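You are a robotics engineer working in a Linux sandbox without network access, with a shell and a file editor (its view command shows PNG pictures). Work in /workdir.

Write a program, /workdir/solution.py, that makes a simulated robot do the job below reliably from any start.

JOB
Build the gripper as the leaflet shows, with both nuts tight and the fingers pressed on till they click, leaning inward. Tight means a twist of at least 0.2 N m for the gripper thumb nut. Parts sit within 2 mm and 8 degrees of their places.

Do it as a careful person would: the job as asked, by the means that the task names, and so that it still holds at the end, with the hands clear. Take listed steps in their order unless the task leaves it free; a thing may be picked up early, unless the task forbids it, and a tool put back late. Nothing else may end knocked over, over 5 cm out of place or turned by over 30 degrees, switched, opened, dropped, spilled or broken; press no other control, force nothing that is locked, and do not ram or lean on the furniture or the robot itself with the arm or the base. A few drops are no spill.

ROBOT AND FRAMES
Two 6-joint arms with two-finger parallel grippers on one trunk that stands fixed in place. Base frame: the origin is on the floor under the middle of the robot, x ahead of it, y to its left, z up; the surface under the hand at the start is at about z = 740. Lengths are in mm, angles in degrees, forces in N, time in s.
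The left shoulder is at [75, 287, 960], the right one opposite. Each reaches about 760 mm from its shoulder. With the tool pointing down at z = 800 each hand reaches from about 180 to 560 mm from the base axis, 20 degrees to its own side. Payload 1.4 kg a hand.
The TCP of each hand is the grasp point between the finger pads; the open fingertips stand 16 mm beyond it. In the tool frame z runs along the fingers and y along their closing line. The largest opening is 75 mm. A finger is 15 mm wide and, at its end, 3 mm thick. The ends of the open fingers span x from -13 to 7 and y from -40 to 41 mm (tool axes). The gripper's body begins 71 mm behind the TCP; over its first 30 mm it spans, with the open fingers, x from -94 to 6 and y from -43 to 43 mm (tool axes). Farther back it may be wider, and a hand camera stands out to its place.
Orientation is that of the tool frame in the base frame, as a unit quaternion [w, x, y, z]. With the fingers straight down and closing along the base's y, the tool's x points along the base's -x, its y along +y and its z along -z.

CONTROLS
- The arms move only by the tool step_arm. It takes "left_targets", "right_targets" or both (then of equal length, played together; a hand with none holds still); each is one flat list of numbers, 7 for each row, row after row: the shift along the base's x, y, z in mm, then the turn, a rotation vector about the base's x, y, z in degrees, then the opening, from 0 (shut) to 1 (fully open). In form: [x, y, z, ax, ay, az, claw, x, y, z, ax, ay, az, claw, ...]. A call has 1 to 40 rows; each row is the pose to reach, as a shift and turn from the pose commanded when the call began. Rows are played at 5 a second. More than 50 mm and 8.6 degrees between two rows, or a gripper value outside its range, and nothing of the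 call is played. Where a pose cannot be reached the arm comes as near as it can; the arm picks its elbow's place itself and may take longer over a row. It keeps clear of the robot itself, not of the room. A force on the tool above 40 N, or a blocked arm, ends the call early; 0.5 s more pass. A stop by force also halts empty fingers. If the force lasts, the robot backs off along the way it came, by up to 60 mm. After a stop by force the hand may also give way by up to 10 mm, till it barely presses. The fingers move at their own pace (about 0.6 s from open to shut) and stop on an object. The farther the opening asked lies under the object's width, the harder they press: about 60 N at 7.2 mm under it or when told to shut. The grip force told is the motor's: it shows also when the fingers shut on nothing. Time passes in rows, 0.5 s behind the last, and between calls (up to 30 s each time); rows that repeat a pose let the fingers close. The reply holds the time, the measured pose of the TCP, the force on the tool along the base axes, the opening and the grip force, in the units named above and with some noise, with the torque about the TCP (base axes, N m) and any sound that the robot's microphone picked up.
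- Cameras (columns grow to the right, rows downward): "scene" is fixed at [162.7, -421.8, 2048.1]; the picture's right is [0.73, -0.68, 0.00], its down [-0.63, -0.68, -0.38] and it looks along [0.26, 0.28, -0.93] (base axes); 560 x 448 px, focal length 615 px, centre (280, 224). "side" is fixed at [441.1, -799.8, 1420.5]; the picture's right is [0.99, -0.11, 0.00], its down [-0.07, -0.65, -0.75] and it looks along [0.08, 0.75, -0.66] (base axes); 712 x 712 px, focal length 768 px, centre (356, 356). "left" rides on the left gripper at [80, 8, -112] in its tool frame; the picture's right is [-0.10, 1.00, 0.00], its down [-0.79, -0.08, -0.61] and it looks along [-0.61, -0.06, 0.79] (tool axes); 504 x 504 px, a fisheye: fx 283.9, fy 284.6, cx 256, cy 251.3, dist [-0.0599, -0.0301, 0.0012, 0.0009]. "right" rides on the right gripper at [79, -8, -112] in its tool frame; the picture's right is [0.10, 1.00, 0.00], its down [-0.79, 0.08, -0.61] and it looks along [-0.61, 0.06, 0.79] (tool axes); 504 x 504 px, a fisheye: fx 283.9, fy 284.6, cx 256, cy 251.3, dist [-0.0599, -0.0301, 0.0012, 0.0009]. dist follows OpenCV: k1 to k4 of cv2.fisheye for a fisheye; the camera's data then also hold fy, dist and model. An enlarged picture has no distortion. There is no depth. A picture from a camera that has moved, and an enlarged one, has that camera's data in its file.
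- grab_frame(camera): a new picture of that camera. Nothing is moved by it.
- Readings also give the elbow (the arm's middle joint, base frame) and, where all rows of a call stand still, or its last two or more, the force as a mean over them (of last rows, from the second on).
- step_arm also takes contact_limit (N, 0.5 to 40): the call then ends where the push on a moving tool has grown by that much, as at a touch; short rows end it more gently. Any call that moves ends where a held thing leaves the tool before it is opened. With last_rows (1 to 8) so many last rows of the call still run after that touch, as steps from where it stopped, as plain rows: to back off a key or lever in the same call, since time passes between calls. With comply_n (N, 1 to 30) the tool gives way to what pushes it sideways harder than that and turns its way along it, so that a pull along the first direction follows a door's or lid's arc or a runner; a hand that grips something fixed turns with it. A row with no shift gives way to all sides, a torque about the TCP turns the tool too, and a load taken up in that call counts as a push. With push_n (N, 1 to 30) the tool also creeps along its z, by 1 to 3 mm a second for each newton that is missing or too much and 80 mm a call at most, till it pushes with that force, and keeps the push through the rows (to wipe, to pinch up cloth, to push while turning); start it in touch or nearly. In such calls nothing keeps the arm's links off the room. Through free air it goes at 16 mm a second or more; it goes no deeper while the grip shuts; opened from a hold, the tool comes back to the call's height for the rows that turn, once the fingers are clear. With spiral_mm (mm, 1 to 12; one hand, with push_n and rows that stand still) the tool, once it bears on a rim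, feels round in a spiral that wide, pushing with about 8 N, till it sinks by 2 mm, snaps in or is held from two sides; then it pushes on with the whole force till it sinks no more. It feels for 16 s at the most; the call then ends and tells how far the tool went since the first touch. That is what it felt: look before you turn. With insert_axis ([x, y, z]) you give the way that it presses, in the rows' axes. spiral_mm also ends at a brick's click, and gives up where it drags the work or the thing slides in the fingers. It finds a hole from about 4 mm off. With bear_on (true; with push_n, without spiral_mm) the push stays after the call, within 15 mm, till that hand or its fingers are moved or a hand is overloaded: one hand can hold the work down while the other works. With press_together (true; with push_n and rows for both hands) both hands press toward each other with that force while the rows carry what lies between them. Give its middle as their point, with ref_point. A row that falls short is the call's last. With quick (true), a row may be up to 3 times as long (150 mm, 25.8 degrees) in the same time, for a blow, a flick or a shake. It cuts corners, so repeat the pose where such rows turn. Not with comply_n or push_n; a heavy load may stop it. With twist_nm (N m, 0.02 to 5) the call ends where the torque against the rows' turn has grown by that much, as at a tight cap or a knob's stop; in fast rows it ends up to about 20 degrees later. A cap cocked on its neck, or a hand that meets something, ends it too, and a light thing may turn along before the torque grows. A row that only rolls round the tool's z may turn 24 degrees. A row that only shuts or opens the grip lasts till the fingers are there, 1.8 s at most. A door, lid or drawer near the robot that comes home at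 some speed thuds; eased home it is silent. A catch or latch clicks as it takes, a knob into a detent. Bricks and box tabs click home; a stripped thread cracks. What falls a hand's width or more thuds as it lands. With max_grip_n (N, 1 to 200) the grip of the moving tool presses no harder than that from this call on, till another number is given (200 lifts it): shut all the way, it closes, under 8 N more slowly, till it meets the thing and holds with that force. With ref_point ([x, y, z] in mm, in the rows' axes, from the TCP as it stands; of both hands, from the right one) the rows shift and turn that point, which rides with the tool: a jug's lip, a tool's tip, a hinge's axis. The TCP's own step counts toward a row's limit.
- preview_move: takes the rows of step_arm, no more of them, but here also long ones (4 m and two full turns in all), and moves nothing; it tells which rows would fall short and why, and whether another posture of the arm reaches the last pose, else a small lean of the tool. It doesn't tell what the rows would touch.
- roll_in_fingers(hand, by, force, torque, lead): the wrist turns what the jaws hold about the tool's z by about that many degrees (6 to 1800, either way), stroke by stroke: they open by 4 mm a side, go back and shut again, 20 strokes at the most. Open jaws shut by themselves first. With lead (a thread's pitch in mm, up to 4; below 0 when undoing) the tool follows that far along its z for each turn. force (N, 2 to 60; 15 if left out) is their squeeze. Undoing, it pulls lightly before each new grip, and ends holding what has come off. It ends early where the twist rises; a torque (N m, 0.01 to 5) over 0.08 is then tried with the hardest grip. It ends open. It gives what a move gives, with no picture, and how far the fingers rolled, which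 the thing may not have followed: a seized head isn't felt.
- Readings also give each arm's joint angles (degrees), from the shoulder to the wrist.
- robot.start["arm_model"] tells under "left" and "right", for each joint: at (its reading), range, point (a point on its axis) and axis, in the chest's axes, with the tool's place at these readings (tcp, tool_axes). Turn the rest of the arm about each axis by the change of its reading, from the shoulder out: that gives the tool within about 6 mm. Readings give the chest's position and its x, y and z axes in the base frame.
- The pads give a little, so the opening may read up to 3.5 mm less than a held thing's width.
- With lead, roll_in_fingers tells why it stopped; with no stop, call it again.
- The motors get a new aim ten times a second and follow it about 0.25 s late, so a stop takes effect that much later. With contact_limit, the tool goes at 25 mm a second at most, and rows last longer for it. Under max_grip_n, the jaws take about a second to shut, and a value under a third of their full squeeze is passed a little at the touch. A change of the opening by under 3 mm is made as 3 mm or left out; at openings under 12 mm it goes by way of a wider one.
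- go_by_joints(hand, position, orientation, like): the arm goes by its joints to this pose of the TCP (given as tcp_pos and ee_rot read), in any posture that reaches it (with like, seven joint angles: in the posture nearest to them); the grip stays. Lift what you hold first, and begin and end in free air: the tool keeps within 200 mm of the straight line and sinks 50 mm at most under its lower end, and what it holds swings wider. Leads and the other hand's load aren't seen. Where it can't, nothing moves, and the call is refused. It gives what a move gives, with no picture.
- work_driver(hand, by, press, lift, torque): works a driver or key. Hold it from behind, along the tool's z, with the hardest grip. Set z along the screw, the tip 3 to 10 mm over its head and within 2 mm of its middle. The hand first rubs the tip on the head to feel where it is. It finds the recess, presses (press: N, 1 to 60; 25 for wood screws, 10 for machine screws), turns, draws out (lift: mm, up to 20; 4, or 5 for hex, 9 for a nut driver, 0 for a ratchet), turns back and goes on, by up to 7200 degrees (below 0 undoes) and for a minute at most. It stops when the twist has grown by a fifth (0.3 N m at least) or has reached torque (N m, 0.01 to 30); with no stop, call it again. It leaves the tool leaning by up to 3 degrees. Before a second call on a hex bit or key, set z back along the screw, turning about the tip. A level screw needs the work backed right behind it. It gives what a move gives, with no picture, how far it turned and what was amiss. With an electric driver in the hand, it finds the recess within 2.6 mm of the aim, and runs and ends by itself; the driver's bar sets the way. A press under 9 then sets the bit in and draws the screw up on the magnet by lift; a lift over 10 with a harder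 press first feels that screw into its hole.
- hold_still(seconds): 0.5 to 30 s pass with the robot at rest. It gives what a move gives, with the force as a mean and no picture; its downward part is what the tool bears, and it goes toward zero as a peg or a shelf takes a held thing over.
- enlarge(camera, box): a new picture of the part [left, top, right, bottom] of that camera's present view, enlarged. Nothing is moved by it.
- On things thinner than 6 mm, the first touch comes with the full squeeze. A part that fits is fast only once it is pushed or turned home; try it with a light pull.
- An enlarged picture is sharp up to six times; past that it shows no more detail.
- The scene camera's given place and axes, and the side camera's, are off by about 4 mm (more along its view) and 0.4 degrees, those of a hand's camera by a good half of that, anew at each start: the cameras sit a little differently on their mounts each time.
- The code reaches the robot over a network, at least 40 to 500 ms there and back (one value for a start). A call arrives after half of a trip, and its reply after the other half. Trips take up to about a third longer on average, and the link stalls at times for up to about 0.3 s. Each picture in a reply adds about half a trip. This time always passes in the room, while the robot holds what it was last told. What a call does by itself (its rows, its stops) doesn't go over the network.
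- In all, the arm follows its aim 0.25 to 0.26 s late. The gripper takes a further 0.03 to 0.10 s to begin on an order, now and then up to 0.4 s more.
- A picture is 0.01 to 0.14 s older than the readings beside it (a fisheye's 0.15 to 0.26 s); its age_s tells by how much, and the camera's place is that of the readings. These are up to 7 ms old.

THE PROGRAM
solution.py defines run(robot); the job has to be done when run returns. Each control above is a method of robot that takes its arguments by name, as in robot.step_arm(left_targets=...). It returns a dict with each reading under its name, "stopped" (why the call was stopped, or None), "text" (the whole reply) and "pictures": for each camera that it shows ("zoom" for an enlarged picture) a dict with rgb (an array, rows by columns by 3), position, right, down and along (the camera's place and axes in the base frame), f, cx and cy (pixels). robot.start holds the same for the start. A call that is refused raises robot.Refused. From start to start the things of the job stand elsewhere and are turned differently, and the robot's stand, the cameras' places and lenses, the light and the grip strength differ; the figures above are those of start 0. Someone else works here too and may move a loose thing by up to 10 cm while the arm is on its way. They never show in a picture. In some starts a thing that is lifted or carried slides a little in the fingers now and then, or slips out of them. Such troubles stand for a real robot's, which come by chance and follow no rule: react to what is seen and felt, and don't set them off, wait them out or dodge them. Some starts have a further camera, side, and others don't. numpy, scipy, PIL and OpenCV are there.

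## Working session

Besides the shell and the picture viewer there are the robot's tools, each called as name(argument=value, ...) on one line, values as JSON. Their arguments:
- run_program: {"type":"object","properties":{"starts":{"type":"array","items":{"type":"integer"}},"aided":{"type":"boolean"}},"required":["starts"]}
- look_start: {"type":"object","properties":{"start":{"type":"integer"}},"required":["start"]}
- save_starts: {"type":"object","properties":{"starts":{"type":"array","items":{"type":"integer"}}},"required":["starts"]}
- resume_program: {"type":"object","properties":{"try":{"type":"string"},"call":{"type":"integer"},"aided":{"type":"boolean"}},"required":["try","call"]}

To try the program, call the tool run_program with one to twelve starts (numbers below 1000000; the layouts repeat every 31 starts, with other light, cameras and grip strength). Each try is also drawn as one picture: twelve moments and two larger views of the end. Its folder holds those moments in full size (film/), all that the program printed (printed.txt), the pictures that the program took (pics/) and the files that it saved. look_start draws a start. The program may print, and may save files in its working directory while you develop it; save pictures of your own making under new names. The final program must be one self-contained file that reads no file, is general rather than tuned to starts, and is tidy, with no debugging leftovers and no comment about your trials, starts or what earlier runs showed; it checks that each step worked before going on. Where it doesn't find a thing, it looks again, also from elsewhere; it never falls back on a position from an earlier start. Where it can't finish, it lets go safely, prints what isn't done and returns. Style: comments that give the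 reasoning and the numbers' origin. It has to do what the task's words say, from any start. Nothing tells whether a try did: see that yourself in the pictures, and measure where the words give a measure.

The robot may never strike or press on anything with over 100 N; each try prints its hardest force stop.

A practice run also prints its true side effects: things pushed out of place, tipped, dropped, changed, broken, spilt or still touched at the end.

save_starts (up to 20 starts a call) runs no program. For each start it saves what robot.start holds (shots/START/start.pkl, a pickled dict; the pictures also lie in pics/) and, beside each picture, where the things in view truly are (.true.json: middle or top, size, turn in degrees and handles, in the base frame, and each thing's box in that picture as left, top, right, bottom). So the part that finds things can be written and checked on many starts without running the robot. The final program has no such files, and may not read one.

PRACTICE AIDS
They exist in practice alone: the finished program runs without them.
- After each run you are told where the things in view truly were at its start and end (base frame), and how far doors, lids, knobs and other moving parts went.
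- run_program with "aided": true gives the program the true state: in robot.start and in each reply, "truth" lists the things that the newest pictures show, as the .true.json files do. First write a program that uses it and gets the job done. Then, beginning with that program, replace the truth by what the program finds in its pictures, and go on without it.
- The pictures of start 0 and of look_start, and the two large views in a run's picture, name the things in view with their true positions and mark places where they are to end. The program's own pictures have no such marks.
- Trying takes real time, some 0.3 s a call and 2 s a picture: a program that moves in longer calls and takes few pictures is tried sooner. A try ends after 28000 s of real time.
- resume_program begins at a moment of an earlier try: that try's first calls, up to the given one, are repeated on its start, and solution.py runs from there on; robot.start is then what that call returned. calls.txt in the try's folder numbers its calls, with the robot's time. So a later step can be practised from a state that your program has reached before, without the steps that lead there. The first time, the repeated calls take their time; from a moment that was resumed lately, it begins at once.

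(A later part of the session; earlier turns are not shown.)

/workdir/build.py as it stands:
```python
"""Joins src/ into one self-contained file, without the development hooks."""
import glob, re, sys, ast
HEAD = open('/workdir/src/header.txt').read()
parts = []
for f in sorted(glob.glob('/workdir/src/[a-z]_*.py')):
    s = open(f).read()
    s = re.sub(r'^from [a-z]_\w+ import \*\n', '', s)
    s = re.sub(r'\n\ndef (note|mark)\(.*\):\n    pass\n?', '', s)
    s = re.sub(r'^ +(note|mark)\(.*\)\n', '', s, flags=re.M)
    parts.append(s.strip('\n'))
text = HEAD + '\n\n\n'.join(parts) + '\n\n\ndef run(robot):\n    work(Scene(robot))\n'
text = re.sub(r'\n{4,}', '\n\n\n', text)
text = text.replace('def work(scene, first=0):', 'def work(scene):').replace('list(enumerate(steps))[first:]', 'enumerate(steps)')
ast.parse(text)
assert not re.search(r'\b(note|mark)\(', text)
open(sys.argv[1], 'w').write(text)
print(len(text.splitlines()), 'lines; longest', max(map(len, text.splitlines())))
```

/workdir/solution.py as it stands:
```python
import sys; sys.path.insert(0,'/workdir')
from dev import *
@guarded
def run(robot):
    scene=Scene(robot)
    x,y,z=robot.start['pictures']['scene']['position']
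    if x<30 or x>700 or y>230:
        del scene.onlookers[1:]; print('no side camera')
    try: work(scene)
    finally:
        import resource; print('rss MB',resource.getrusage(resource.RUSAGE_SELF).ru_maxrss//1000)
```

```bash
cd /workdir && df -h . | tail -1; grep -n "def tighten" src/*.py; cat src/header.txt; cat src/m_job.py
```

```text
/dev/vda        252G   17G   65G  21% /
src/m_job.py:319:def tighten(seat):
"""Builds the rack-and-pinion gripper of the leaflet with two soft arms.

The arms' readings are off by millimetres and degrees, while the parts fit within half a millimetre.
So all fine work goes by the hand's camera: a model of each part is fitted to the edges in enlarged
pictures, and one Kalman filter ties together the arms' flaws, the cameras' mounts and the parts'
places. The body is set where both hands reach it. Each part is then gripped (and regripped on the
mat if need be), lined up with its mate in one picture, lowered with a light push, and looked at in
its seat. After any trouble the hands are cleared, all things are looked for anew, and the step is
begun again.
"""
from l_find import *
# ---------------------------------------------------------------------------------------------
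# The job
# ---------------------------------------------------------------------------------------------
BENCH = (320.0, 0.0)      # here both hands reach all of the gripper with their tools upright
SLIDER_X = 26.0           # where the leaflet shows the sliders' posts
THREAD, PITCH = 7.4, 1.25      # a nut rests this far over the cover till its thread takes
FULL_TURN = 360 * THREAD / PITCH + 60      # with what the hand loses to play in its strokes
# The wrist's friction reads as 0.1 N m, so the 0.2 N m that are asked for are safely passed at this
# reading. Not far beyond it, the whole gripper turns on the mat.
TIGHT = 0.36
SEATED = doubts(0.3, 0.3, 0.2, 0.3, 0.3, 0.5)      # the play of a part in its seat
# The leaflet's steps in their order: the part, how many, what it goes on, its place in the frame of
# that, how far over this place the two first meet, and the most N that it is pressed on with.
STEPS = [("servo", 1, "body", (-10, 0, 16), 24, 0),
         ("spacer", 2, "body", (STUD_X, 0, 40), 48.3, 0),
         ("frame", 1, "body", (0, 0, 52), 36.3, 0),
         ("pinion", 1, "servo", (10, 0, 42), 10.5, 0),
         ("slider", 2, "frame", (0, 0, 6), 10.5, 0),
         ("cover", 1, "body", (0, 0, 68.6), 20.2, 0),
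         ("nut", 2, "body", (STUD_X, 0, 74.6 + THREAD), 13.7 - THREAD, 0),
         ("finger", 2, "slider", (0, 0, 18), 12.8, 32),
         ("tip", 2, "finger", (-8, 0, 36), 21, 22)]


class Seat:
    """The place of one part. side tells the body's two ends apart; part is what has been put there."""

    def __init__(self, scene, side, name, mate, offset, entry, push):
        self.scene, self.side, self.name, self.mate_name = scene, side, name, mate
        self.offset, self.entry, self.push = np.array(offset, float), entry, push
        # From this height a part drops home by itself, or is guided well enough to be pressed on.
        self.enough = entry - 4 if push else min(4.5, entry - 3)
        self.alike, self.part, self.arm = np.eye(4), None, None
        self.has_clicked, self.turned, self.is_done = False, 0.0, False

    def built(self, name, side=1):
        return (self.scene.seats.get((name, side)) or self.scene.seats[name, 1]).part

    @property
    def mate(self):
        return self.scene.body if self.mate_name == "body" else self.built(self.mate_name, self.side)

    @property
    def plain(self):
        body, mate = self.scene.body.pose, self.mate.pose
        if self.mate_name == "body":
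            return body @ pose(self.offset * [self.side, 1, 1])
        if self.name == "pinion":
            # Square to the frame, its teeth take the sliders just where they belong.
            return pose(apply(mate, self.offset), self.built("frame").pose[:3, :3])
        if self.name == "slider":
            guide = mate @ level(*self.offset, 180 * (mate[:3, 0] @ body[:3, 0] * self.side < 0))
            gear = inv(guide) @ self.built("pinion").pose
            # The first one's teeth go between the pinion's; the second has to mirror the first.
            twin = self.built("slider", -self.side)
            out = (gear[0, 3] - (inv(guide) @ twin.pose)[0, 3] if twin
                   else SLIDER_X - PINION_RADIUS * np.radians(wrap(yaw_of(gear), 22.5)))
            return guide @ level(gear[0, 3] + out, 0, 0)
        return mate @ pose(self.offset)

    @property
    def pose(self):
        return self.plain @ self.alike

    @property
    def alikes(self):
        return [alike for alike in KINDS[self.name].alike if alike[2, 2] > 0]

    def miss(self, thing):
        return thing.pose[:3, 3] - self.plain[:3, 3]

    def guides(self, thing):
        """Whether the thing is far enough in to go nowhere else."""
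        return norm(self.miss(thing)[:2]) < 2 and self.miss(thing)[2] < self.entry - 3.5


def orient(scene, arm):
    """At first the hand may be 30 mm from where it is read. A wide view of all things ties it to them."""
    tray = scene.trays[arm.side < 0]
    park(scene, arm.other)
    for x, z in ((400, 960), (470, 890)):
        turn = rot(Z * 20 * arm.side * (z < 900)) @ rot(Y * 170)
        travel(scene, arm, within_reach(arm, pose((x, 0.8 * tray.pose[1, 3], z), turn)), MOST_OPENING)
        if not arm.is_calibrated:
            scene.calibrate_mount(arm)
        if not scene.measure(arm.camera, [arm.shoot()], tray, scene.things, loose=1.0, least=0.2):
            raise NotSeen("the trays aren't seen from the hand")
    if not arm.is_calibrated:
        raise NotSeen(f"the {arm.hand} jaws aren't seen")


def get_ready(scene):
    scene.middle = find_middle(scene)
    for arm in scene.arms:
        # A forearm needs 150 mm from the wall.
        arm.set_park(np.clip(arm.side * scene.middle + 450 - abs(arm.chain.shoulder[1]), 40, 175))
    survey(scene)
    for arm in scene.arms:
        if not arm.is_calibrated:
            scene.calibrate_mount(arm)
        orient(scene, arm)


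def bring(scene, name, goals, rise):
    """Gets a loose part into a hand that can take it to one of the goals. Tells the last transfer."""
    things = [thing for thing in scene.children(None) if thing.name == name]
    if not things:
        raise NotSeen(f"no {name} is seen")
    # One that has come to lie on the body has to go first.
    things = [thing for thing in things if corners_of(thing)[:, 2].min() > MAT_Z + 20] or things
    for _ in range(5):
        transfers = [plan(scene, thing, goals, rise) for thing in things]
        transfer = min(filter(None, transfers), key=lambda transfer: transfer.cost, default=None)
        if transfer is None:
            for thing in things:
                thing.lose()
            raise Trouble(f"neither hand can take the {name}")
        thing, things = transfer.thing, [transfer.thing]
        note("PLAN", thing.name, transfer.arm.hand, "cost", transfer.cost, "width", transfer.width, "goal", transfer.goal, "tilt", tilt_of(thing.pose @ transfer.alike @ transfer.grasp), tilt_of(transfer.place @ transfer.grasp))
        grip(scene, transfer)
        lift(scene, transfer.arm, thing)
        if transfer.goal is not None:
            return transfer
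        set_down(scene, transfer.arm, thing, transfer.place)
    raise Trouble(f"the {name} doesn't come to lie as planned")


def fetch_body(scene):
    """Sets it on the bench, if it isn't there and can still be gripped from above."""
    body = scene.body
    is_there = norm(body.pose[:2, 3] - BENCH) < 45 and abs(wrap(yaw_of(body.pose) - 90, 180)) < 50
    goals = [level(*BENCH, MAT_Z, yaw) for yaw in (90, -90)]
    if body.is_lost or not is_there and (not scene.children(body) or plan(scene, body, goals, 10)):
        transfer = bring(scene, "body", goals, 10)
        set_down(scene, transfer.arm, body, transfer.place)


def take(scene, seat):
    transfer = bring(scene, seat.name, [seat.plain @ alike for alike in seat.alikes], seat.entry)
    seat.arm, seat.alike, seat.has_clicked = transfer.arm, seat.alikes[transfer.goal], False
    mark(scene, "held " + seat.name)
    return transfer.thing


def take_again(scene, seat):
    """Grips the part where it has stuck."""
    thing = seat.part
    transfer = plan(scene, thing, [seat.plain @ alike for alike in seat.alikes], 0)
    if transfer is None:
        raise Trouble(f"neither hand can take the {seat.name}")
    grip(scene, transfer)
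    seat.part, seat.arm = None, transfer.arm
    check_grip(scene, seat.arm, thing)
    seat.alike = min(seat.alikes, key=lambda alike: norm(gap(seat.plain @ alike, thing.pose)[3:]))
    return thing


def put_in(scene, seat, thing):
    arm = seat.arm
    arm.heard.clear()

    def has_clicked():
        seat.has_clicked |= any("snap" in line or "click" in line for line in arm.heard)
        return seat.has_clicked

    free = fit_in(scene, arm, thing, seat)
    if seat.push:
        press_home(arm, seat.push, has_clicked)
        has_clicked()
    arm.relax(free)
    seat.part = thing
    release(scene, arm, thing, scene.body, seat.pose, np.zeros((6, 6)), SEATED)


def look_at_seat(scene, seat, unlike=None):
    """Measures the part in its seat; with unlike, from another side than that tool pose does."""
    arm, thing = seat.arm, seat.part
    if unlike is not None or norm((arm.pose - seat.pose)[:2, 3]) > 50:
        park(scene, arm.other)
        tool = viewpoint(arm, seat.pose[:3, 3], top_of_body(scene) + JAW_END + 22, unlike)
        travel(scene, arm, arm.pose if tool is None else tool, MOST_OPENING)
    survey_body(scene, arm)
    stray = doubts(0.3, 0.3, max(4, seat.entry / 3), 1.5, 1.5, 1.5) + may_run(thing, 2 * (seat.name == "slider"))
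    picture = arm.zoom(corners_of(thing, 22))
    fit = scene.measure(arm.camera, [picture], thing, stray=stray, least=LEAST_QUALITY)
    if seat.miss(thing)[2] < -1.5:
        # Nothing lies deeper than its seat, so the fit has taken other edges for the part's own.
        thing.hand_over(scene.body, seat.pose, np.zeros((6, 6)), SEATED)
        fit = scene.measure(arm.camera, [picture], thing, least=LEAST_QUALITY)
    return fit


def is_seated(scene, seat):
    """The job allows 2 mm. One view can't tell a rise from a shift, so a doubtful one gets a second."""
    thing, is_seen = seat.part, False
    for unlike, most in ((None, 1.0), (seat.arm.pose, 1.5)):
        fit, miss = look_at_seat(scene, seat, unlike), seat.miss(thing)
        note("BUILT", thing.name, bool(fit), gap(seat.pose, thing.pose), seat.has_clicked)
        # A slider may run with the pinion, but the second must not be a tooth (4.7 mm) off the first.
        is_free = seat.name == "slider" and seat.built("slider", -seat.side) is None
        if fit and miss[2] < most and norm(miss[:2]) < (4 if is_free else 2.3):
            return True
        is_seen |= bool(fit)
    if not is_seen:
        seat.part = None
        thing.lose()
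        raise NotSeen(f"the {seat.name} isn't seen in its place")
    return False


def build_in(scene, seat):
    if seat.part is None:
        put_in(scene, seat, take(scene, seat))
    for tries_left in (2, 1, 0):
        # A finger that looks home but wasn't heard to click gets one more push.
        if is_seated(scene, seat) and (seat.name != "finger" or seat.has_clicked or tries_left < 2):
            return
        if tries_left:
            thing = take_again(scene, seat)
            if not seat.guides(thing):
                lift(scene, seat.arm, thing)
            put_in(scene, seat, thing)
    raise Trouble(f"the {seat.name} doesn't sit right")


# ----- the nuts

def nut_grip(seat, yaw, height):
    """The upright tool with its jaws' ends that far over a nut's seat."""
    return level(*seat.plain[:3, 3], yaw) @ pose((PAD_X, 0, height + JAW_END), rot(Y * 180))


def stroke_range(seat):
    """The yaws at the two ends of the longest clockwise stroke that the arm can make there."""
    yaws = np.arange(0, -720, -5.0)
    fine = seat.arm.strain(np.array([nut_grip(seat, yaw, 8) for yaw in yaws])) < 2
    runs = np.split(np.arange(len(yaws)), np.flatnonzero(np.diff(fine)) + 1)
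    longest = max(runs, key=lambda run: len(run) * fine[run[0]])
    if not fine[longest[0]] or len(longest) < 12:
        raise Trouble("the hand can't turn the nut there")
    return yaws[longest[0]], max(yaws[longest[-1]], yaws[longest[0]] - 240)


def turn_nut(seat, by, pace=1.0, **options):
    """Clockwise about the stud. Tells if the twist stopped it."""
    arm = seat.arm
    start, count = arm.pose, int(np.ceil(by / (0.9 * ROW_DEGREES * pace)))
    try:
        arm.follow([shifted(turned(start, -Z * angle, seat.plain[:3, 3]), -Z * PITCH * angle / 360)
                    for angle in np.linspace(0, by, count + 1)[1:]], pace=pace, **options)
    except Stopped:
        return True
    finally:
        seat.turned += wrap(yaw_of(start) - yaw_of(arm.pose) - 130) + 130
    return False


def start_nut(scene, seat):
    """Sets a nut on its stud and gives it the first turn while the push lasts."""
    nut = take(scene, seat)
    first, last = stroke_range(seat)
    seat.alike = min(seat.alikes, key=lambda alike: norm(gap(seat.plain @ alike @ inv(nut.local),
                                                             nut_grip(seat, first - 8, 0))[3:]))
    free = fit_in(scene, seat.arm, nut, seat)
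    seat.turned = 0.0
    turn_nut(seat, first - last - 16)
    seat.arm.relax(free)
    seat.part = nut
    nut.hand_over(scene.body, shifted(seat.plain, -0.5 * Z), np.zeros((6, 6)), doubts(0.1, 0.1, 1, 0.3, 0.3, 0.01))


def look_at_nut(scene, seat):
    """Measures the nut and the body, which a tight nut may have dragged round with it."""
    arm, nut, body = seat.arm, seat.part, scene.body
    stud, rest = seat.plain[:3, 3], [thing for thing in scene.children(body) if thing is not nut]
    nut.blur(doubts(0.01, 0.01, 0.5, 0.01, 0.01, 0.01))
    body.blur(body.sliding(1, 1))
    picture = arm.zoom(corners_of(nut, 25))
    for drag in (0, 10, 10, 10, 10, 10):
        body.nominal = turned(body.nominal, -Z * drag, stud)
        stray = body.in_own_axes(doubts(4, 4, 0.05, 0.05, 0.05, 4), stud)
        if scene.measure(arm.camera, [picture], body, rest, stray, LEAST_QUALITY, loose=0.1):
            break
    else:
        body.lose()
        raise NotSeen("the body isn't seen under the nut")
    # Once it has been seen to go down the thread, it can't have come off.
    is_on = seat.miss(nut)[2] < -1.5
    if not (scene.measure(arm.camera, [picture], nut, stray=doubts(0.01, 0.01, 2, 0.01, 0.01, 0.01)) or is_on):
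        seat.part = None
        nut.lose()
        raise NotSeen("the nut isn't seen on its stud")
    # Turns that didn't take it down, as seen within 2 mm, don't count.
    seat.turned = min(seat.turned, 360 * (2 - seat.miss(nut)[2]) / PITCH)


def regrip_nut(scene, seat, first):
    """Opens, swings back to the yaw first, and shuts on the nut again."""
    arm, nut = seat.arm, seat.part
    over = seat.miss(nut)[2] + 16
    if norm((arm.pose - nut.pose)[:2, 3]) > 25:
        park(scene, arm.other)
        travel(scene, arm, nut_grip(seat, first, over + 15), 40)
    else:
        arm.open(40)
        arm.glide(shifted(arm.pose, Z * 12))
        back = (first + 30 - (yaw_of(arm.pose) - 180)) % 360 - 30
        yaws = np.linspace(first - back, first, int(abs(back) / (1.8 * ROW_DEGREES)) + 2)[1:]
        arm.follow([nut_grip(seat, yaw, over) for yaw in yaws], pace=2)
    look_at_nut(scene, seat)
    arm.approach(nut_grip(seat, first, seat.miss(nut)[2] + 5), 0, 1.5)
    arm.shut(HARDEST_GRIP)
    note("NUT", seat.miss(nut), "body", scene.body.pose[:2, 3], yaw_of(scene.body.pose), arm.width)
    if not 20 < arm.width < 28:
        raise Trouble("the jaws missed the nut")


def tighten(seat):
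    """Turns in short steps, and tells the most twist that was read over three of them."""
    free, twists, means = seat.arm.lead, [], []
    while len(twists) < 16 and max(means, default=0) < TIGHT + 0.07 and max(means[:-3], default=0) < TIGHT:
        turn_nut(seat, 3)
        twists.append(seat.arm.twist)
        means.append(sum(twists[-3:]) / 3)
        note("more", seat.turned, seat.arm.twist, seat.arm.force)
    seat.arm.relax(free)
    return max(means)


def run_down(seat, stroke):
    """One stroke down the thread. Tells if the nut may be at its end. A stop comes 0.25 s late, so
    that is neared slowly; and it isn't passed by much, lest the whole gripper be swung round."""
    fast = np.clip(FULL_TURN - 90 - seat.turned, 0, stroke)
    slow = min(stroke - fast, max(FULL_TURN + 10 - seat.turned - fast, 45))
    is_stopped = any(turn_nut(seat, by, pace, twist_nm=0.25) for by, pace in ((fast, 2), (slow, 0.45)) if by > 5)
    note("stroke", is_stopped, seat.turned, seat.arm.twist, seat.arm.force)
    # A stop before the last turn comes from the arm's own friction.
    return is_stopped and is_down(seat) or seat.turned > FULL_TURN - 15


def is_down(seat):
    return seat.turned > FULL_TURN - 360 or seat.miss(seat.part)[2] < 1.5 - THREAD


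def screw_on(scene, seat):
    if seat.part is None:
        start_nut(scene, seat)
    first, last = stroke_range(seat)
    is_snug, enough = False, TIGHT
    for _ in range(int(2 * FULL_TURN / (first - last)) + 4):
        mark(scene, "stroke")
        regrip_nut(scene, seat, first)
        if not is_snug:
            is_snug = run_down(seat, first - last)
        elif tighten(seat) > enough:
            break
        else:
            is_snug, enough = False, max(enough - 0.03, 0.31)
    else:
        raise Trouble("the nut doesn't get tight")
    let_go(seat.arm, 40, 35)
    look_at_nut(scene, seat)
    note("NUT END", seat.miss(seat.part), seat.turned, "body", scene.body.pose[:2, 3], yaw_of(scene.body.pose))
    if not is_down(seat):
        raise Trouble("the nut is tight before it is down")


# ----- the steps

def mount(scene, last):
    """Fills that seat, and before it any earlier one whose part has come out."""
    search_with_hands(scene)
    fetch_body(scene)
    for seat in scene.seats.values():
        if seat.part is None or seat.part.parent is not scene.body:
            seat.part, seat.is_done = None, False
    for seat in scene.seats.values():
        if not seat.is_done:
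            (screw_on if seat.name == "nut" else build_in)(scene, seat)
            seat.is_done = True
        if seat is last:
            return


def centre_fingers(scene, seat):
    """Pressing on may have run the sliders along their guide. The jaws serve as a gauge: they shut
    on the two tips from outside, or open between them, to the width that these should have."""
    mount(scene, seat)
    arm, body = seat.arm, scene.body
    tips = [seat.built("tip", side) for side in (1, -1)]
    tip_x = SLIDER_X + seat.offset[0]

    def tool(flip, height):
        return body.pose @ level(0, 0, tips[0].local[2, 3] + 26 + height, flip) @ pose(
            (PAD_X, 0, JAW_END), rot(Y * 180))

    flip = min((90, -90), key=lambda flip: arm.strain(tool(flip, 25)))
    for tries_left in (2, 1, 0):
        park(scene, arm.other)
        travel(scene, arm, tool(flip, 25), MOST_OPENING)
        survey_body(scene, arm)
        picture = arm.zoom(np.vstack([corners_of(tip, 15) for tip in tips]))
        for tip in tips:
            if not scene.measure(arm.camera, [picture], tip, least=LEAST_QUALITY):
                tip.distrust()
                raise NotSeen("a tip isn't seen on its finger")
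        off = np.mean([abs(tip.local[0, 3]) for tip in tips]) - tip_x
        note("CENTRE", off, [tip.local[:3, 3] for tip in tips])
        if abs(off) < (0.8 if tries_left else 1.5):
            return
        if tries_left:
            # A tip is 13.6 mm thick, and a jaw 3.4 mm where it meets one.
            gauge = 2 * tip_x + 13.6 if off > 0 else 2 * tip_x - 13.6 - 2 * 3.4
            clear = gauge + 2 * off + 6 * np.sign(off)
            arm.open(clear)
            arm.approach(tool(flip, -7), 11, 0.6)
            arm.approach(tool(flip, -7), 0, 0.4)
            arm.open(gauge)
            let_go(arm, gauge + 6 * np.sign(off), 30)
            run_movers(scene, -off)
    raise Trouble("the sliders don't sit at their places")


# ----- when something goes wrong

def clear_hand(scene, arm):
    """Puts down what the hand still holds, opens it and takes it up."""
    for thing in scene.children(arm):
        for _ in range(3):
            try:
                arm.play([arm.aim], rest=3)
                put_aside(scene, arm, thing)
                break
            except Slipped:
                break
            except Trouble as trouble:
                print(f"  ({trouble})")
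        arm.open(arm.held_width + 12 if arm.held_width else arm.opening)
        seats = [seat for seat in scene.seats.values() if seat.name == thing.name and seat.arm is arm
                 and seat.part is None and norm(seat.miss(thing)[:2]) < 3]
        if seats:
            # Right over its seat, it may well have dropped into it.
            seats[0].part = thing
            thing.hand_over(scene.body, seats[0].pose, np.zeros((6, 6)), SEATED)
        else:
            thing.lose()
    if norm(gap(arm.pose, arm.parked)[:3]) > 40:
        let_go(arm, max(arm.opening, arm.width + 12), max(885 - lowest(arm.pose, arm.width)[0], 10))
        if scene.lost and not scene.trays[0].is_lost:
            arm.open(MOST_OPENING)
            search_from_hand(scene, arm)


def insist(scene, step, *arguments):
    """Does a step. After trouble it clears the hands, looks at all things anew and begins again."""
    troubles = (Trouble, scene.robot.Refused)
    for _ in range(6):
        try:
            return step(scene, *arguments)
        except troubles as trouble:
            print(trouble)
            note("TROUBLE", trouble)
            mark(scene, "trouble")
        for remedy in (*(partial(clear_hand, arm=arm) for arm in scene.arms), survey):
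            try:
                remedy(scene)
            except troubles as trouble:
                print(f"  ({trouble})")
                note("TROUBLE2", trouble)
    raise Trouble("it failed six times")


def park_both(scene):
    for arm in scene.arms:
        park(scene, arm)


def agenda(scene):
    for name, count, *how in STEPS:
        for side in (1, -1)[:count]:
            scene.seats.setdefault((name, side), Seat(scene, side, name, *how))
    return ([("finding the parts", get_ready)]
            + [(f"{name} {1 + (side < 0)}", mount, seat) for (name, side), seat in scene.seats.items()]
            + [("centring the sliders", centre_fingers, scene.seats["tip", -1]), ("parking the hands", park_both)])


def work(scene, first=0):
    steps = agenda(scene)
    for number, (label, *step) in list(enumerate(steps))[first:]:
        mark(scene, "step %d %s" % (number, label))
        try:
            insist(scene, *step)
        except Trouble:
            print("Not done:", ", ".join(label for label, *_ in steps[number:-1]))
            return
    print("The gripper is built.")


def mark(scene, label):
    pass
```

```bash
cd /workdir && cat src/k_skill.py
```

```text
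from j_plan import *
# ---------------------------------------------------------------------------------------------
# Skills: look, pick up, put down, fit in
# ---------------------------------------------------------------------------------------------
LEAST_QUALITY = 0.42      # a part that is there gets 0.46 or more, bare ground under 0.3
HARDEST_GRIP = 200
SLIDING = {"slider": 0, "finger": 0, "tip": 8}      # the parts that run, and how far inside their post
POSTS_WAY = (17.5, 36.0)      # where the sliders' posts can stand, from the body's middle
PINION_RADIUS = 12.0      # of its pitch circle
# Where an opening may be, in mm from where it is seen: along the camera's view, and across it.
TRIALS = np.array(list(product(np.linspace(-3, 3, 31), repeat=2)))


def in_axes(place, matrix):
    """A 6 x 6 matrix that is given in the axes of that pose, in the room's axes."""
    axes = carried(pose(turn=place[:3, :3]))
    return axes @ matrix @ axes.T


def corners_of(thing, grow=0.0):
    shape = thing.shape
    return apply(thing.pose, shape.middle + (shape.half + grow) * list(product((-1, 1), repeat=3)))


def doubt_between(scene, arm, thing):
    """One sigma in mm of where the thing is, as the hand's camera sees it."""
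    rates = scene.relation(arm.camera, thing)[1][:3]
    return float(np.sqrt(np.linalg.eigvalsh(rates @ scene.belief.cov @ rates.T)[-1]))


def park(scene, arm):
    """Out to its own side, clear of the other arm's work and of the scene camera's view."""
    if norm(gap(arm.pose, arm.parked)[:3]) > 40:
        travel(scene, arm, arm.parked)


def spot(scene, arm, thing, stray=None, least=0.3):
    """Measures a thing that lies loose."""
    margin = min(3 * doubt_between(scene, arm, thing), 40) + (6 if stray is None else 16)
    picture = arm.zoom(corners_of(thing, margin))
    if not scene.measure(arm.camera, [picture], thing, scene.children(thing), stray, least):
        thing.distrust()
        raise NotSeen(f"the {thing.name} isn't where it was")


def check_grip(scene, arm, thing, picture=None):
    """Measures how the thing lies in the jaws. It can only have slid along the pads."""
    slide = thing.in_own_axes(in_axes(arm.pose, doubts(3, 0.05, 3, 0.3, 6, 0.3)), arm.pose[:3, 3])
    picture = picture or arm.zoom(corners_of(thing, 8))
    if not scene.measure(arm.camera, [picture], thing, stray=slide):
        raise NotSeen(f"the {thing.name} isn't seen in the jaws")


def grip(scene, transfer):
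    arm, thing = transfer.arm, transfer.thing
    park(scene, arm.other)

    def tool():
        return thing.pose @ transfer.alike @ transfer.grasp

    opening = best_opening(tool(), transfer.width, scene.obstacles(thing))[0]
    out = way_out(tool())
    beside = corners_of(thing)[:, 2].max() - lowest(tool(), opening)[0]
    travel(scene, arm, within_reach(arm, shifted(tool(), out * (beside + 22))), opening)
    spot(scene, arm, thing, thing.sliding(6, 8), LEAST_QUALITY)
    # A pitch of the tool lowers one jaw, the more so the wider they are apart.
    margin, give = (opening - transfer.width) / 2, min(3, 70 / transfer.width)
    for height in (beside + 5, 6)[:1 + (beside > 12)]:
        arm.approach(tool(), height, margin / 4, out, give)
        spot(scene, arm, thing)
    arm.approach(tool(), 3, 0.7, out, give)
    if arm.lower(tool(), 11, way=out, give=give):
        is_short = arm.miss(tool(), out)[0] > 1.5
        arm.ease()
        if is_short:
            thing.distrust()
            raise Trouble(f"the jaws didn't get down beside the {thing.name}")
    arm.settle()
    arm.shut(thing.kind.force)
    # The pads square the thing up and centre it; of a lean they may take out any share.
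    held = thing.pose @ transfer.alike
    tool_now = arm.pose
    pinch, axis = apply(held, transfer.pinch), held[:3, :3] @ transfer.axis
    axis = axis * np.sign(axis @ tool_now[:3, 1])
    squaring = np.degrees(np.cross(axis, tool_now[:3, 1])) @ tool_now[:3, :3]
    lean = abs(squaring[0])
    if not -4.5 < arm.width - transfer.width < 1.4 + 0.4 * lean:
        thing.distrust()
        raise Trouble(f"the jaws shut to {arm.width:.1f} mm on the {thing.name}")
    held = turned(held, tool_now[:3, :3] @ (squaring * [0.5, 0, 1]), pinch)
    held = shifted(held, tool_now[:3, 1] * ((tool_now[:3, 3] - pinch) @ tool_now[:3, 1]))
    to_thing = carried(pose(pinch - held[:3, 3], tool_now[:3, :3]))
    thing.hand_over(arm, held, to_thing @ np.diag([1, 0, 1, 0.3, 1, 0]) @ np.linalg.inv(to_thing),
                    to_thing @ doubts(0.25, 0.15, 0.25, 0.4 + lean / 2, 1.0, 0.4) @ to_thing.T)
    arm.held_width, arm.load, arm.point = arm.width, thing.kind.mass, thing.local[:3, 3]


def lift(scene, arm, thing):
    """Straight up till it is free, also of the body's studs."""
    for _ in range(4):
        rise(arm, 30)
        check_grip(scene, arm, thing)
        if thing is scene.body or clearance([(thing.shape, thing.pose)], [(scene.body.shape, scene.body.pose)]) > 4:
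            break


def rise(arm, by):
    start = arm.pose
    out = way_out(start)
    # A rising tool is drawn some 3 mm toward the shoulder, so the first steps are steered.
    for height in (4, 10, 18):
        if height < by:
            tool = shifted(start, out * height)
            arm.nudge(tool, arm.miss(tool, out)[0], out, give=1)
    arm.glide(within_reach(arm, shifted(start, out * by)))


def let_go(arm, opening, height):
    arm.open(opening)
    rise(arm, height)


def release(scene, arm, thing, parent, place, kept, doubt):
    """Lets go of the thing, which comes to rest at that place, and rises clear of it."""
    opening = best_opening(arm.pose, arm.held_width + 1, scene.obstacles(thing))[0]
    beside = corners_of(thing)[:, 2].max() - lowest(arm.pose, opening)[0]
    thing.hand_over(parent, place, kept, doubt)
    let_go(arm, opening, beside + 20)


def resting(thing, place, floor):
    """The pose in which a thing that is let go at this place comes to lie."""
    kind = thing.kind
    ups = np.vstack([(rest @ kind.alike)[:, 2, :3] for rest in kind.rests])
    up = place[:3, :3] @ ups[(ups @ place[2, :3]).argmax()]
    corners = apply(place, thing.shape.corners)
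    foot = corners[corners[:, 2] < corners[:, 2].min() + 0.5].mean(0)
    place = turned(place, unit(np.cross(up, Z)) * angle_between(up, Z), foot)
    return shifted(place, Z * (floor - apply(place, thing.shape.corners)[:, 2].min()))


def set_down(scene, arm, thing, place):
    """On the mat."""
    def tool():
        held = place @ inv(thing.local)
        ends, backs = lowest(held, arm.width + 8)
        under = min(apply(place, thing.shape.corners)[:, 2].min(), ends - 1, backs - 4)
        return shifted(held, Z * (MAT_Z - under))

    travel(scene, arm, shifted(tool(), Z * 25), pace=0.8)
    check_grip(scene, arm, thing)
    arm.approach(tool(), 6, 1.5)
    if not arm.lower(shifted(tool(), 1.5 * Z), 9, play=1):
        arm.lower(shifted(tool(), -6 * Z), 4.5, play=1)
    arm.ease()
    lies = resting(thing, thing.pose, MAT_Z)
    release(scene, arm, thing, None, lies, np.diag([1, 1, 0, 0, 0, 1]), doubts(1, 1, 0.05, 0.05, 0.05, 2))
    spot(scene, arm, thing, thing.sliding(5, 10), LEAST_QUALITY)


def put_aside(scene, arm, thing):
    """On a free spot of the mat, by feel alone: it may not lie in the jaws as it is thought to."""
    lift_by = top_of_body(scene) + 15 - corners_of(thing)[:, 2].min()
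    if thing is not scene.body and norm((thing.pose - scene.body.pose)[:2, 3]) < 170 and lift_by > 0:
        rise(arm, lift_by)
    here = arm.pose
    under = here[2, 3] - min(apply(thing.pose, thing.shape.corners)[:, 2].min(), lowest(here, arm.width + 8)[0])
    tools = np.array([level(*spot, MAT_Z + under, yaw) @ pose(turn=here[:3, :3])
                      for spot in free_spots(scene, thing) for yaw in range(-180, 180, 20)])
    if not len(tools):
        raise Trouble(f"there is no room on the mat for the {thing.name}")
    costs = (arm.strain(tools) + 100 * grazes(scene, thing, tools)
             + [norm(gap(here, tool) * [1, 1, 0, 2, 2, 2]) / 100 for tool in tools])
    tool = tools[costs.argmin()]
    travel(scene, arm, shifted(tool, Z * 35), pace=0.8)
    arm.lower(shifted(tool, -5 * Z), 8, 3, 1.5)
    arm.ease()


def top_of_body(scene):
    return max(corners_of(t)[:, 2].max() for t in (scene.body, *scene.children(scene.body)))


def running(part):
    """How a built-in part moves, in its own axes, when the sliders run outward by a mm."""
    if part.name == "pinion":
        return np.r_[0, 0, 0, 0, 0, np.degrees(1 / PINION_RADIUS)]
    return np.r_[part.local[0, :3] * np.sign(part.local[0, 3]) * (part.name in SLIDING), 0, 0, 0]


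def may_run(part, mm):
    return mm ** 2 * np.outer(*[running(part)] * 2)


def movers(scene):
    return [part for part in scene.children(scene.body) if part.name in SLIDING]


def blur_movers(scene, mm):
    """The pinion links the sliders, but for some backlash: a push on one runs both, with all that
    stands on them."""
    ways = np.zeros((2, len(scene.belief.mean)))
    for part in movers(scene):
        ways[int(part.local[0, 3] < 0), part.span] = running(part)
        part.blur(may_run(part, mm / 6))
    scene.belief.cov += mm ** 2 * ways.T @ (1 + np.eye(2) / 4) @ ways


def run_movers(scene, mm):
    """Notes that they have run outward: all by so much, or each by its own amount."""
    parts = movers(scene)
    for part, by in zip(parts, np.broadcast_to(mm, len(parts))):
        part.nominal = shifted(part.nominal, X * by * np.sign(part.local[0, 3]))


def seek_movers(scene, arm, picture):
    """Looks for all of them together, along the whole of their way."""
    parts, to_camera = movers(scene), inv(arm.camera.pose)
    where = to_camera @ scene.body.pose
    screens = [(shape, to_camera @ place) for shape, place in scene.screens(arm.camera, *parts)]
    spread = 0.6 * picture.focal[0] / (to_camera @ parts[-1].pose)[2, 3]
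    sides = np.sign([part.local[0, 3] for part in parts])
    posts = np.array([abs(part.local[0, 3]) + SLIDING[part.name] for part in parts])

    def score(runs):
        placed = [(part.shape, shifted(part.local, X * mm)) for part, mm in zip(parts, sides * runs)]
        edges = Edges(picture, where, placed, screens, most=150)
        found = edges.match(where, spread)[2].sum() if len(edges) else 0.0
        return found / (len(edges) + 15) - 0.004 * np.abs(runs).mean()

    runs = max((post - posts for post in np.arange(*POSTS_WAY, 0.8)), key=score)
    note("RUN", posts, "best", (posts + runs)[0], score(runs), "stay", score(0 * runs))
    # In plain view they score a third or more; where they are mostly hidden, chance gives a quarter.
    if score(runs) > max(score(0 * runs) + 0.04, 0.3):
        run_movers(scene, runs)


def see_body(scene, arm):
    """Measures what is built so far and stands fast, and then each part that can still move.
    Tells if the body is seen."""
    body = scene.body
    parts = scene.children(body)
    picture = arm.zoom(np.vstack([apply(t.pose, t.shape.corners) for t in (body, *parts)]))
    fast = [part for part in parts if part.name not in SLIDING]
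    if not scene.measure(arm.camera, [picture], body, fast, body.sliding(5, 5), LEAST_QUALITY, loose=0.05):
        return False
    if any(part.name == "cover" for part in parts):
        seek_movers(scene, arm, picture)
        blur_movers(scene, 0.6)
        hidden = [seat.mate for seat in scene.seats.values() if seat.name == "finger" and seat.part]
        for part in reversed(movers(scene)):
            if part not in hidden:
                scene.measure(arm.camera, [picture], part, least=0.4, loose=0.05)
        return True
    for part in parts:
        if part.name in ("slider", "pinion"):
            # A slider that lies bare in its guide gets a quality of 0.57 or more.
            stray = may_run(part, 2) + doubts(0.8, 0.8, 0.5, 1, 1, 1) * (part.name == "slider")
            fit = scene.measure(arm.camera, [picture], part, stray=stray, least=0.5, loose=0.05)
            if not fit and part.name == "slider" and fit.count > 150:
                part.lose()
                raise NotSeen("a slider has left its guide")
    return True


def survey_body(scene, arm):
    if not see_body(scene, arm):
        scene.body.lose()
        raise NotSeen("the body isn't where it was")


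def sight(scene, arm, thing, seat, mouth):
    """Measures the held thing and its mate in one picture. mouth is where they meet."""
    body, mate = scene.body, seat.mate
    points = np.vstack([corners_of(thing, 4), mouth + 26 * np.array(list(product((-1, 1), repeat=3)))])
    picture = arm.zoom(points)
    check_grip(scene, arm, thing, picture)
    if thing.name == "frame":
        # It hides all of the body but its near end and the stud's top, which shows through the hole.
        ends = [apply(body.pose, [[side * STUD_X, 0, 88], [side * 76, 0, 8]]) for side in (1, -1)]
        picture = arm.zoom(min(ends, key=lambda end: norm(end - arm.camera.pose[:3, 3])))
        scene.measure(arm.camera, [picture], thing)
    scene.measure(arm.camera, [picture], body, scene.children(body), loose=0.1 * (mate is not body))
    if mate.name in SLIDING:
        blur_movers(scene, 0.3)
    if mate is not body:
        scene.measure(arm.camera, [picture], mate)
    if thing.name == "slider":
        pinion = seat.built("pinion")
        scene.measure(arm.camera, [picture], pinion, stray=may_run(pinion, 0.7))


def line_up(scene, arm, thing, seat):
    """Brings the held thing just over its mate."""
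    def tool(height):
        return shifted(seat.pose @ inv(thing.local), Z * height)

    # From beside the seat the held thing hides little, and two lines of sight give the height.
    entry, aside = seat.entry, unit(tool(0)[:3, 1] * [1, 1, 0])
    aside = min((aside, -aside), key=lambda way: arm.strain(shifted(tool(entry + 30), 55 * way)))
    over = max(top_of_body(scene) - seat.pose[2, 3], entry) + 24
    travel(scene, arm, within_reach(arm, shifted(tool(over), 55 * aside)), pace=0.8)
    survey_body(scene, arm)
    check_grip(scene, arm, thing)
    arm.glide(tool(over))
    for height, within in ((16, 1.5), (7, 0.8)):
        arm.approach(tool(entry - 2), height, within)
        sight(scene, arm, thing, seat, seat.pose[:3, 3] + Z * entry)
    arm.approach(tool(entry - 2), 4.5, 0.5)


def height_after_touch(scene, arm, thing, seat):
    """Looks how far the held thing is over its seat. A touch may have shifted it and the body."""
    thing.blur(thing.in_own_axes(in_axes(arm.pose, doubts(0.4, 0.05, 0.8, 0.3, 1.5, 0.3)), arm.pose[:3, 3]))
    scene.body.blur(scene.body.sliding(0.3, 0.3))
    if seat.mate.name in SLIDING:
        see_body(scene, arm)
    sight(scene, arm, thing, seat, thing.pose[:3, 3])
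    note("touched", thing.name, gap(seat.pose, thing.pose))
    return seat.miss(thing)[2]


def sink(arm, by):
    """Down by so much, or as far as a light push takes it, where the mate guides the held thing."""
    inside = shifted(arm.pose, -Z * by)
    if not arm.lower(shifted(inside, 2 * Z), 10, 3.5, 0.5, give=0):
        arm.lower(shifted(inside, -4 * Z), 5, play=0.5, give=0)


def slip_in(scene, arm, thing, seat, free):
    """Lowers the lined-up thing with a light push till it is deep enough; the push stays. Where it
    catches it is wiggled. A part that bears on another can't be steered, so if that is no use it is
    lifted a little and tried where the opening is then likeliest."""
    view = thing.pose[:3, 3] - arm.camera.pose[:3, 3]
    axes = unit(np.array([view * [1, 1, 0], np.cross(Z, view)]))
    height, expected, odds = seat.entry, np.zeros(2), np.ones(len(TRIALS))
    for number in range(6):
        trial = TRIALS[np.argmax(odds * np.exp(-0.5 * np.sum(((TRIALS - expected) / [1.1, 0.7]) ** 2, 1)))]
        place = turned(seat.pose, Z * 0.5 * (number > 2) * (-1) ** number, seat.pose[:3, 3])
        tool = shifted(place @ inv(thing.local), trial @ axes + Z * height)
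        if number:
            arm.relax(free)
            arm.back_off(tool, 2.5)
            arm.approach(tool, 2, 0.4, give=1.5)
        is_in = not arm.lower(shifted(tool, -min(3.5, height) * Z), 6.5, give=1.5)
        for wiggles in range(3):
            if is_in:
                sink(arm, seat.miss(thing)[2])
            height = height_after_touch(scene, arm, thing, seat)
            # A loose fit that jams in the jaws near its end drops home once it is let go.
            may_drop = not seat.push and seat.guides(thing) and height < min(10, seat.entry - 6)
            if height < seat.enough or may_drop and number + wiggles:
                return True
            miss = seat.miss(thing)
            sunk = arm.wiggle()
            note("wiggled", thing.name, sunk, seat.miss(thing))
            is_in = sunk > 2
            if not is_in:
                break
        for tried, share in ((axes @ miss, 0.8), (trial, 0.4)):
            odds *= 1 - share * np.exp(-np.sum((TRIALS - tried) ** 2, 1) / 0.6)
        # If it seems to bear on its mate too low, it is nearer to the camera than it seems.
        if -3 < height - seat.entry < 2:
            expected[0] = 0.7 * (height - seat.entry + 0.4) * (view @ axes[0]) / view[2]
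    return False


def fit_in(scene, arm, thing, seat):
    """Tells the lead of the joints' aim at which the hand bears on nothing."""
    for _ in range(3):
        if not seat.guides(thing):
            line_up(scene, arm, thing, seat)
        free = arm.lead
        if slip_in(scene, arm, thing, seat, free):
            return free
        arm.relax(free)
        rise(arm, seat.entry + 20 - seat.miss(thing)[2])
    raise Trouble(f"the {thing.name} doesn't go in")


def press_home(arm, most, has_clicked):
    """Pushes harder and harder, keeping the tool upright, till it clicks or most N are reached."""
    start = arm.pose
    arm.shut(HARDEST_GRIP)
    for _ in range(25):
        was_home = has_clicked()
        arm.nudge(start, 4)
        note("press", arm.force[2], gap(start, arm.pose), arm.width)
        if was_home or arm.force[2] > most:
            break


def note(*words):
    pass
```

```bash
cd /workdir && python build.py solution.py && cp solution.py sol_built_v2.py && python -m pyflakes solution.py 2>/dev/null | head; wc -l solution.py; grep -n "note(\|mark(\|open(\"\|pickle\|truth" solution.py | head; tail -40 solution.py; python -c "
print([ (s, s%31) for s in range(6001,6013)])"
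```

```text
2933 lines; longest 117
2933 solution.py
    for _ in range(6):
        try:
            return step(scene, *arguments)
        except troubles as trouble:
            print(trouble)
        for remedy in (*(partial(clear_hand, arm=arm) for arm in scene.arms), survey):
            try:
                remedy(scene)
            except troubles as trouble:
                print(f"  ({trouble})")
    raise Trouble("it failed six times")


def park_both(scene):
    for arm in scene.arms:
        park(scene, arm)


def agenda(scene):
    for name, count, *how in STEPS:
        for side in (1, -1)[:count]:
            scene.seats.setdefault((name, side), Seat(scene, side, name, *how))
    return ([("finding the parts", get_ready)]
            + [(f"{name} {1 + (side < 0)}", mount, seat) for (name, side), seat in scene.seats.items()]
            + [("centring the sliders", centre_fingers, scene.seats["tip", -1]), ("parking the hands", park_both)])


def work(scene):
    steps = agenda(scene)
    for number, (label, *step) in enumerate(steps):
        try:
            insist(scene, *step)
        except Trouble:
            print("Not done:", ", ".join(label for label, *_ in steps[number:-1]))
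            return
    print("The gripper is built.")


def run(robot):
    work(Scene(robot))
[(6001, 18), (6002, 19), (6003, 20), (6004, 21), (6005, 22), (6006, 23), (6007, 24), (6008, 25), (6009, 26), (6010, 27), (6011, 28), (6012, 29)]
```

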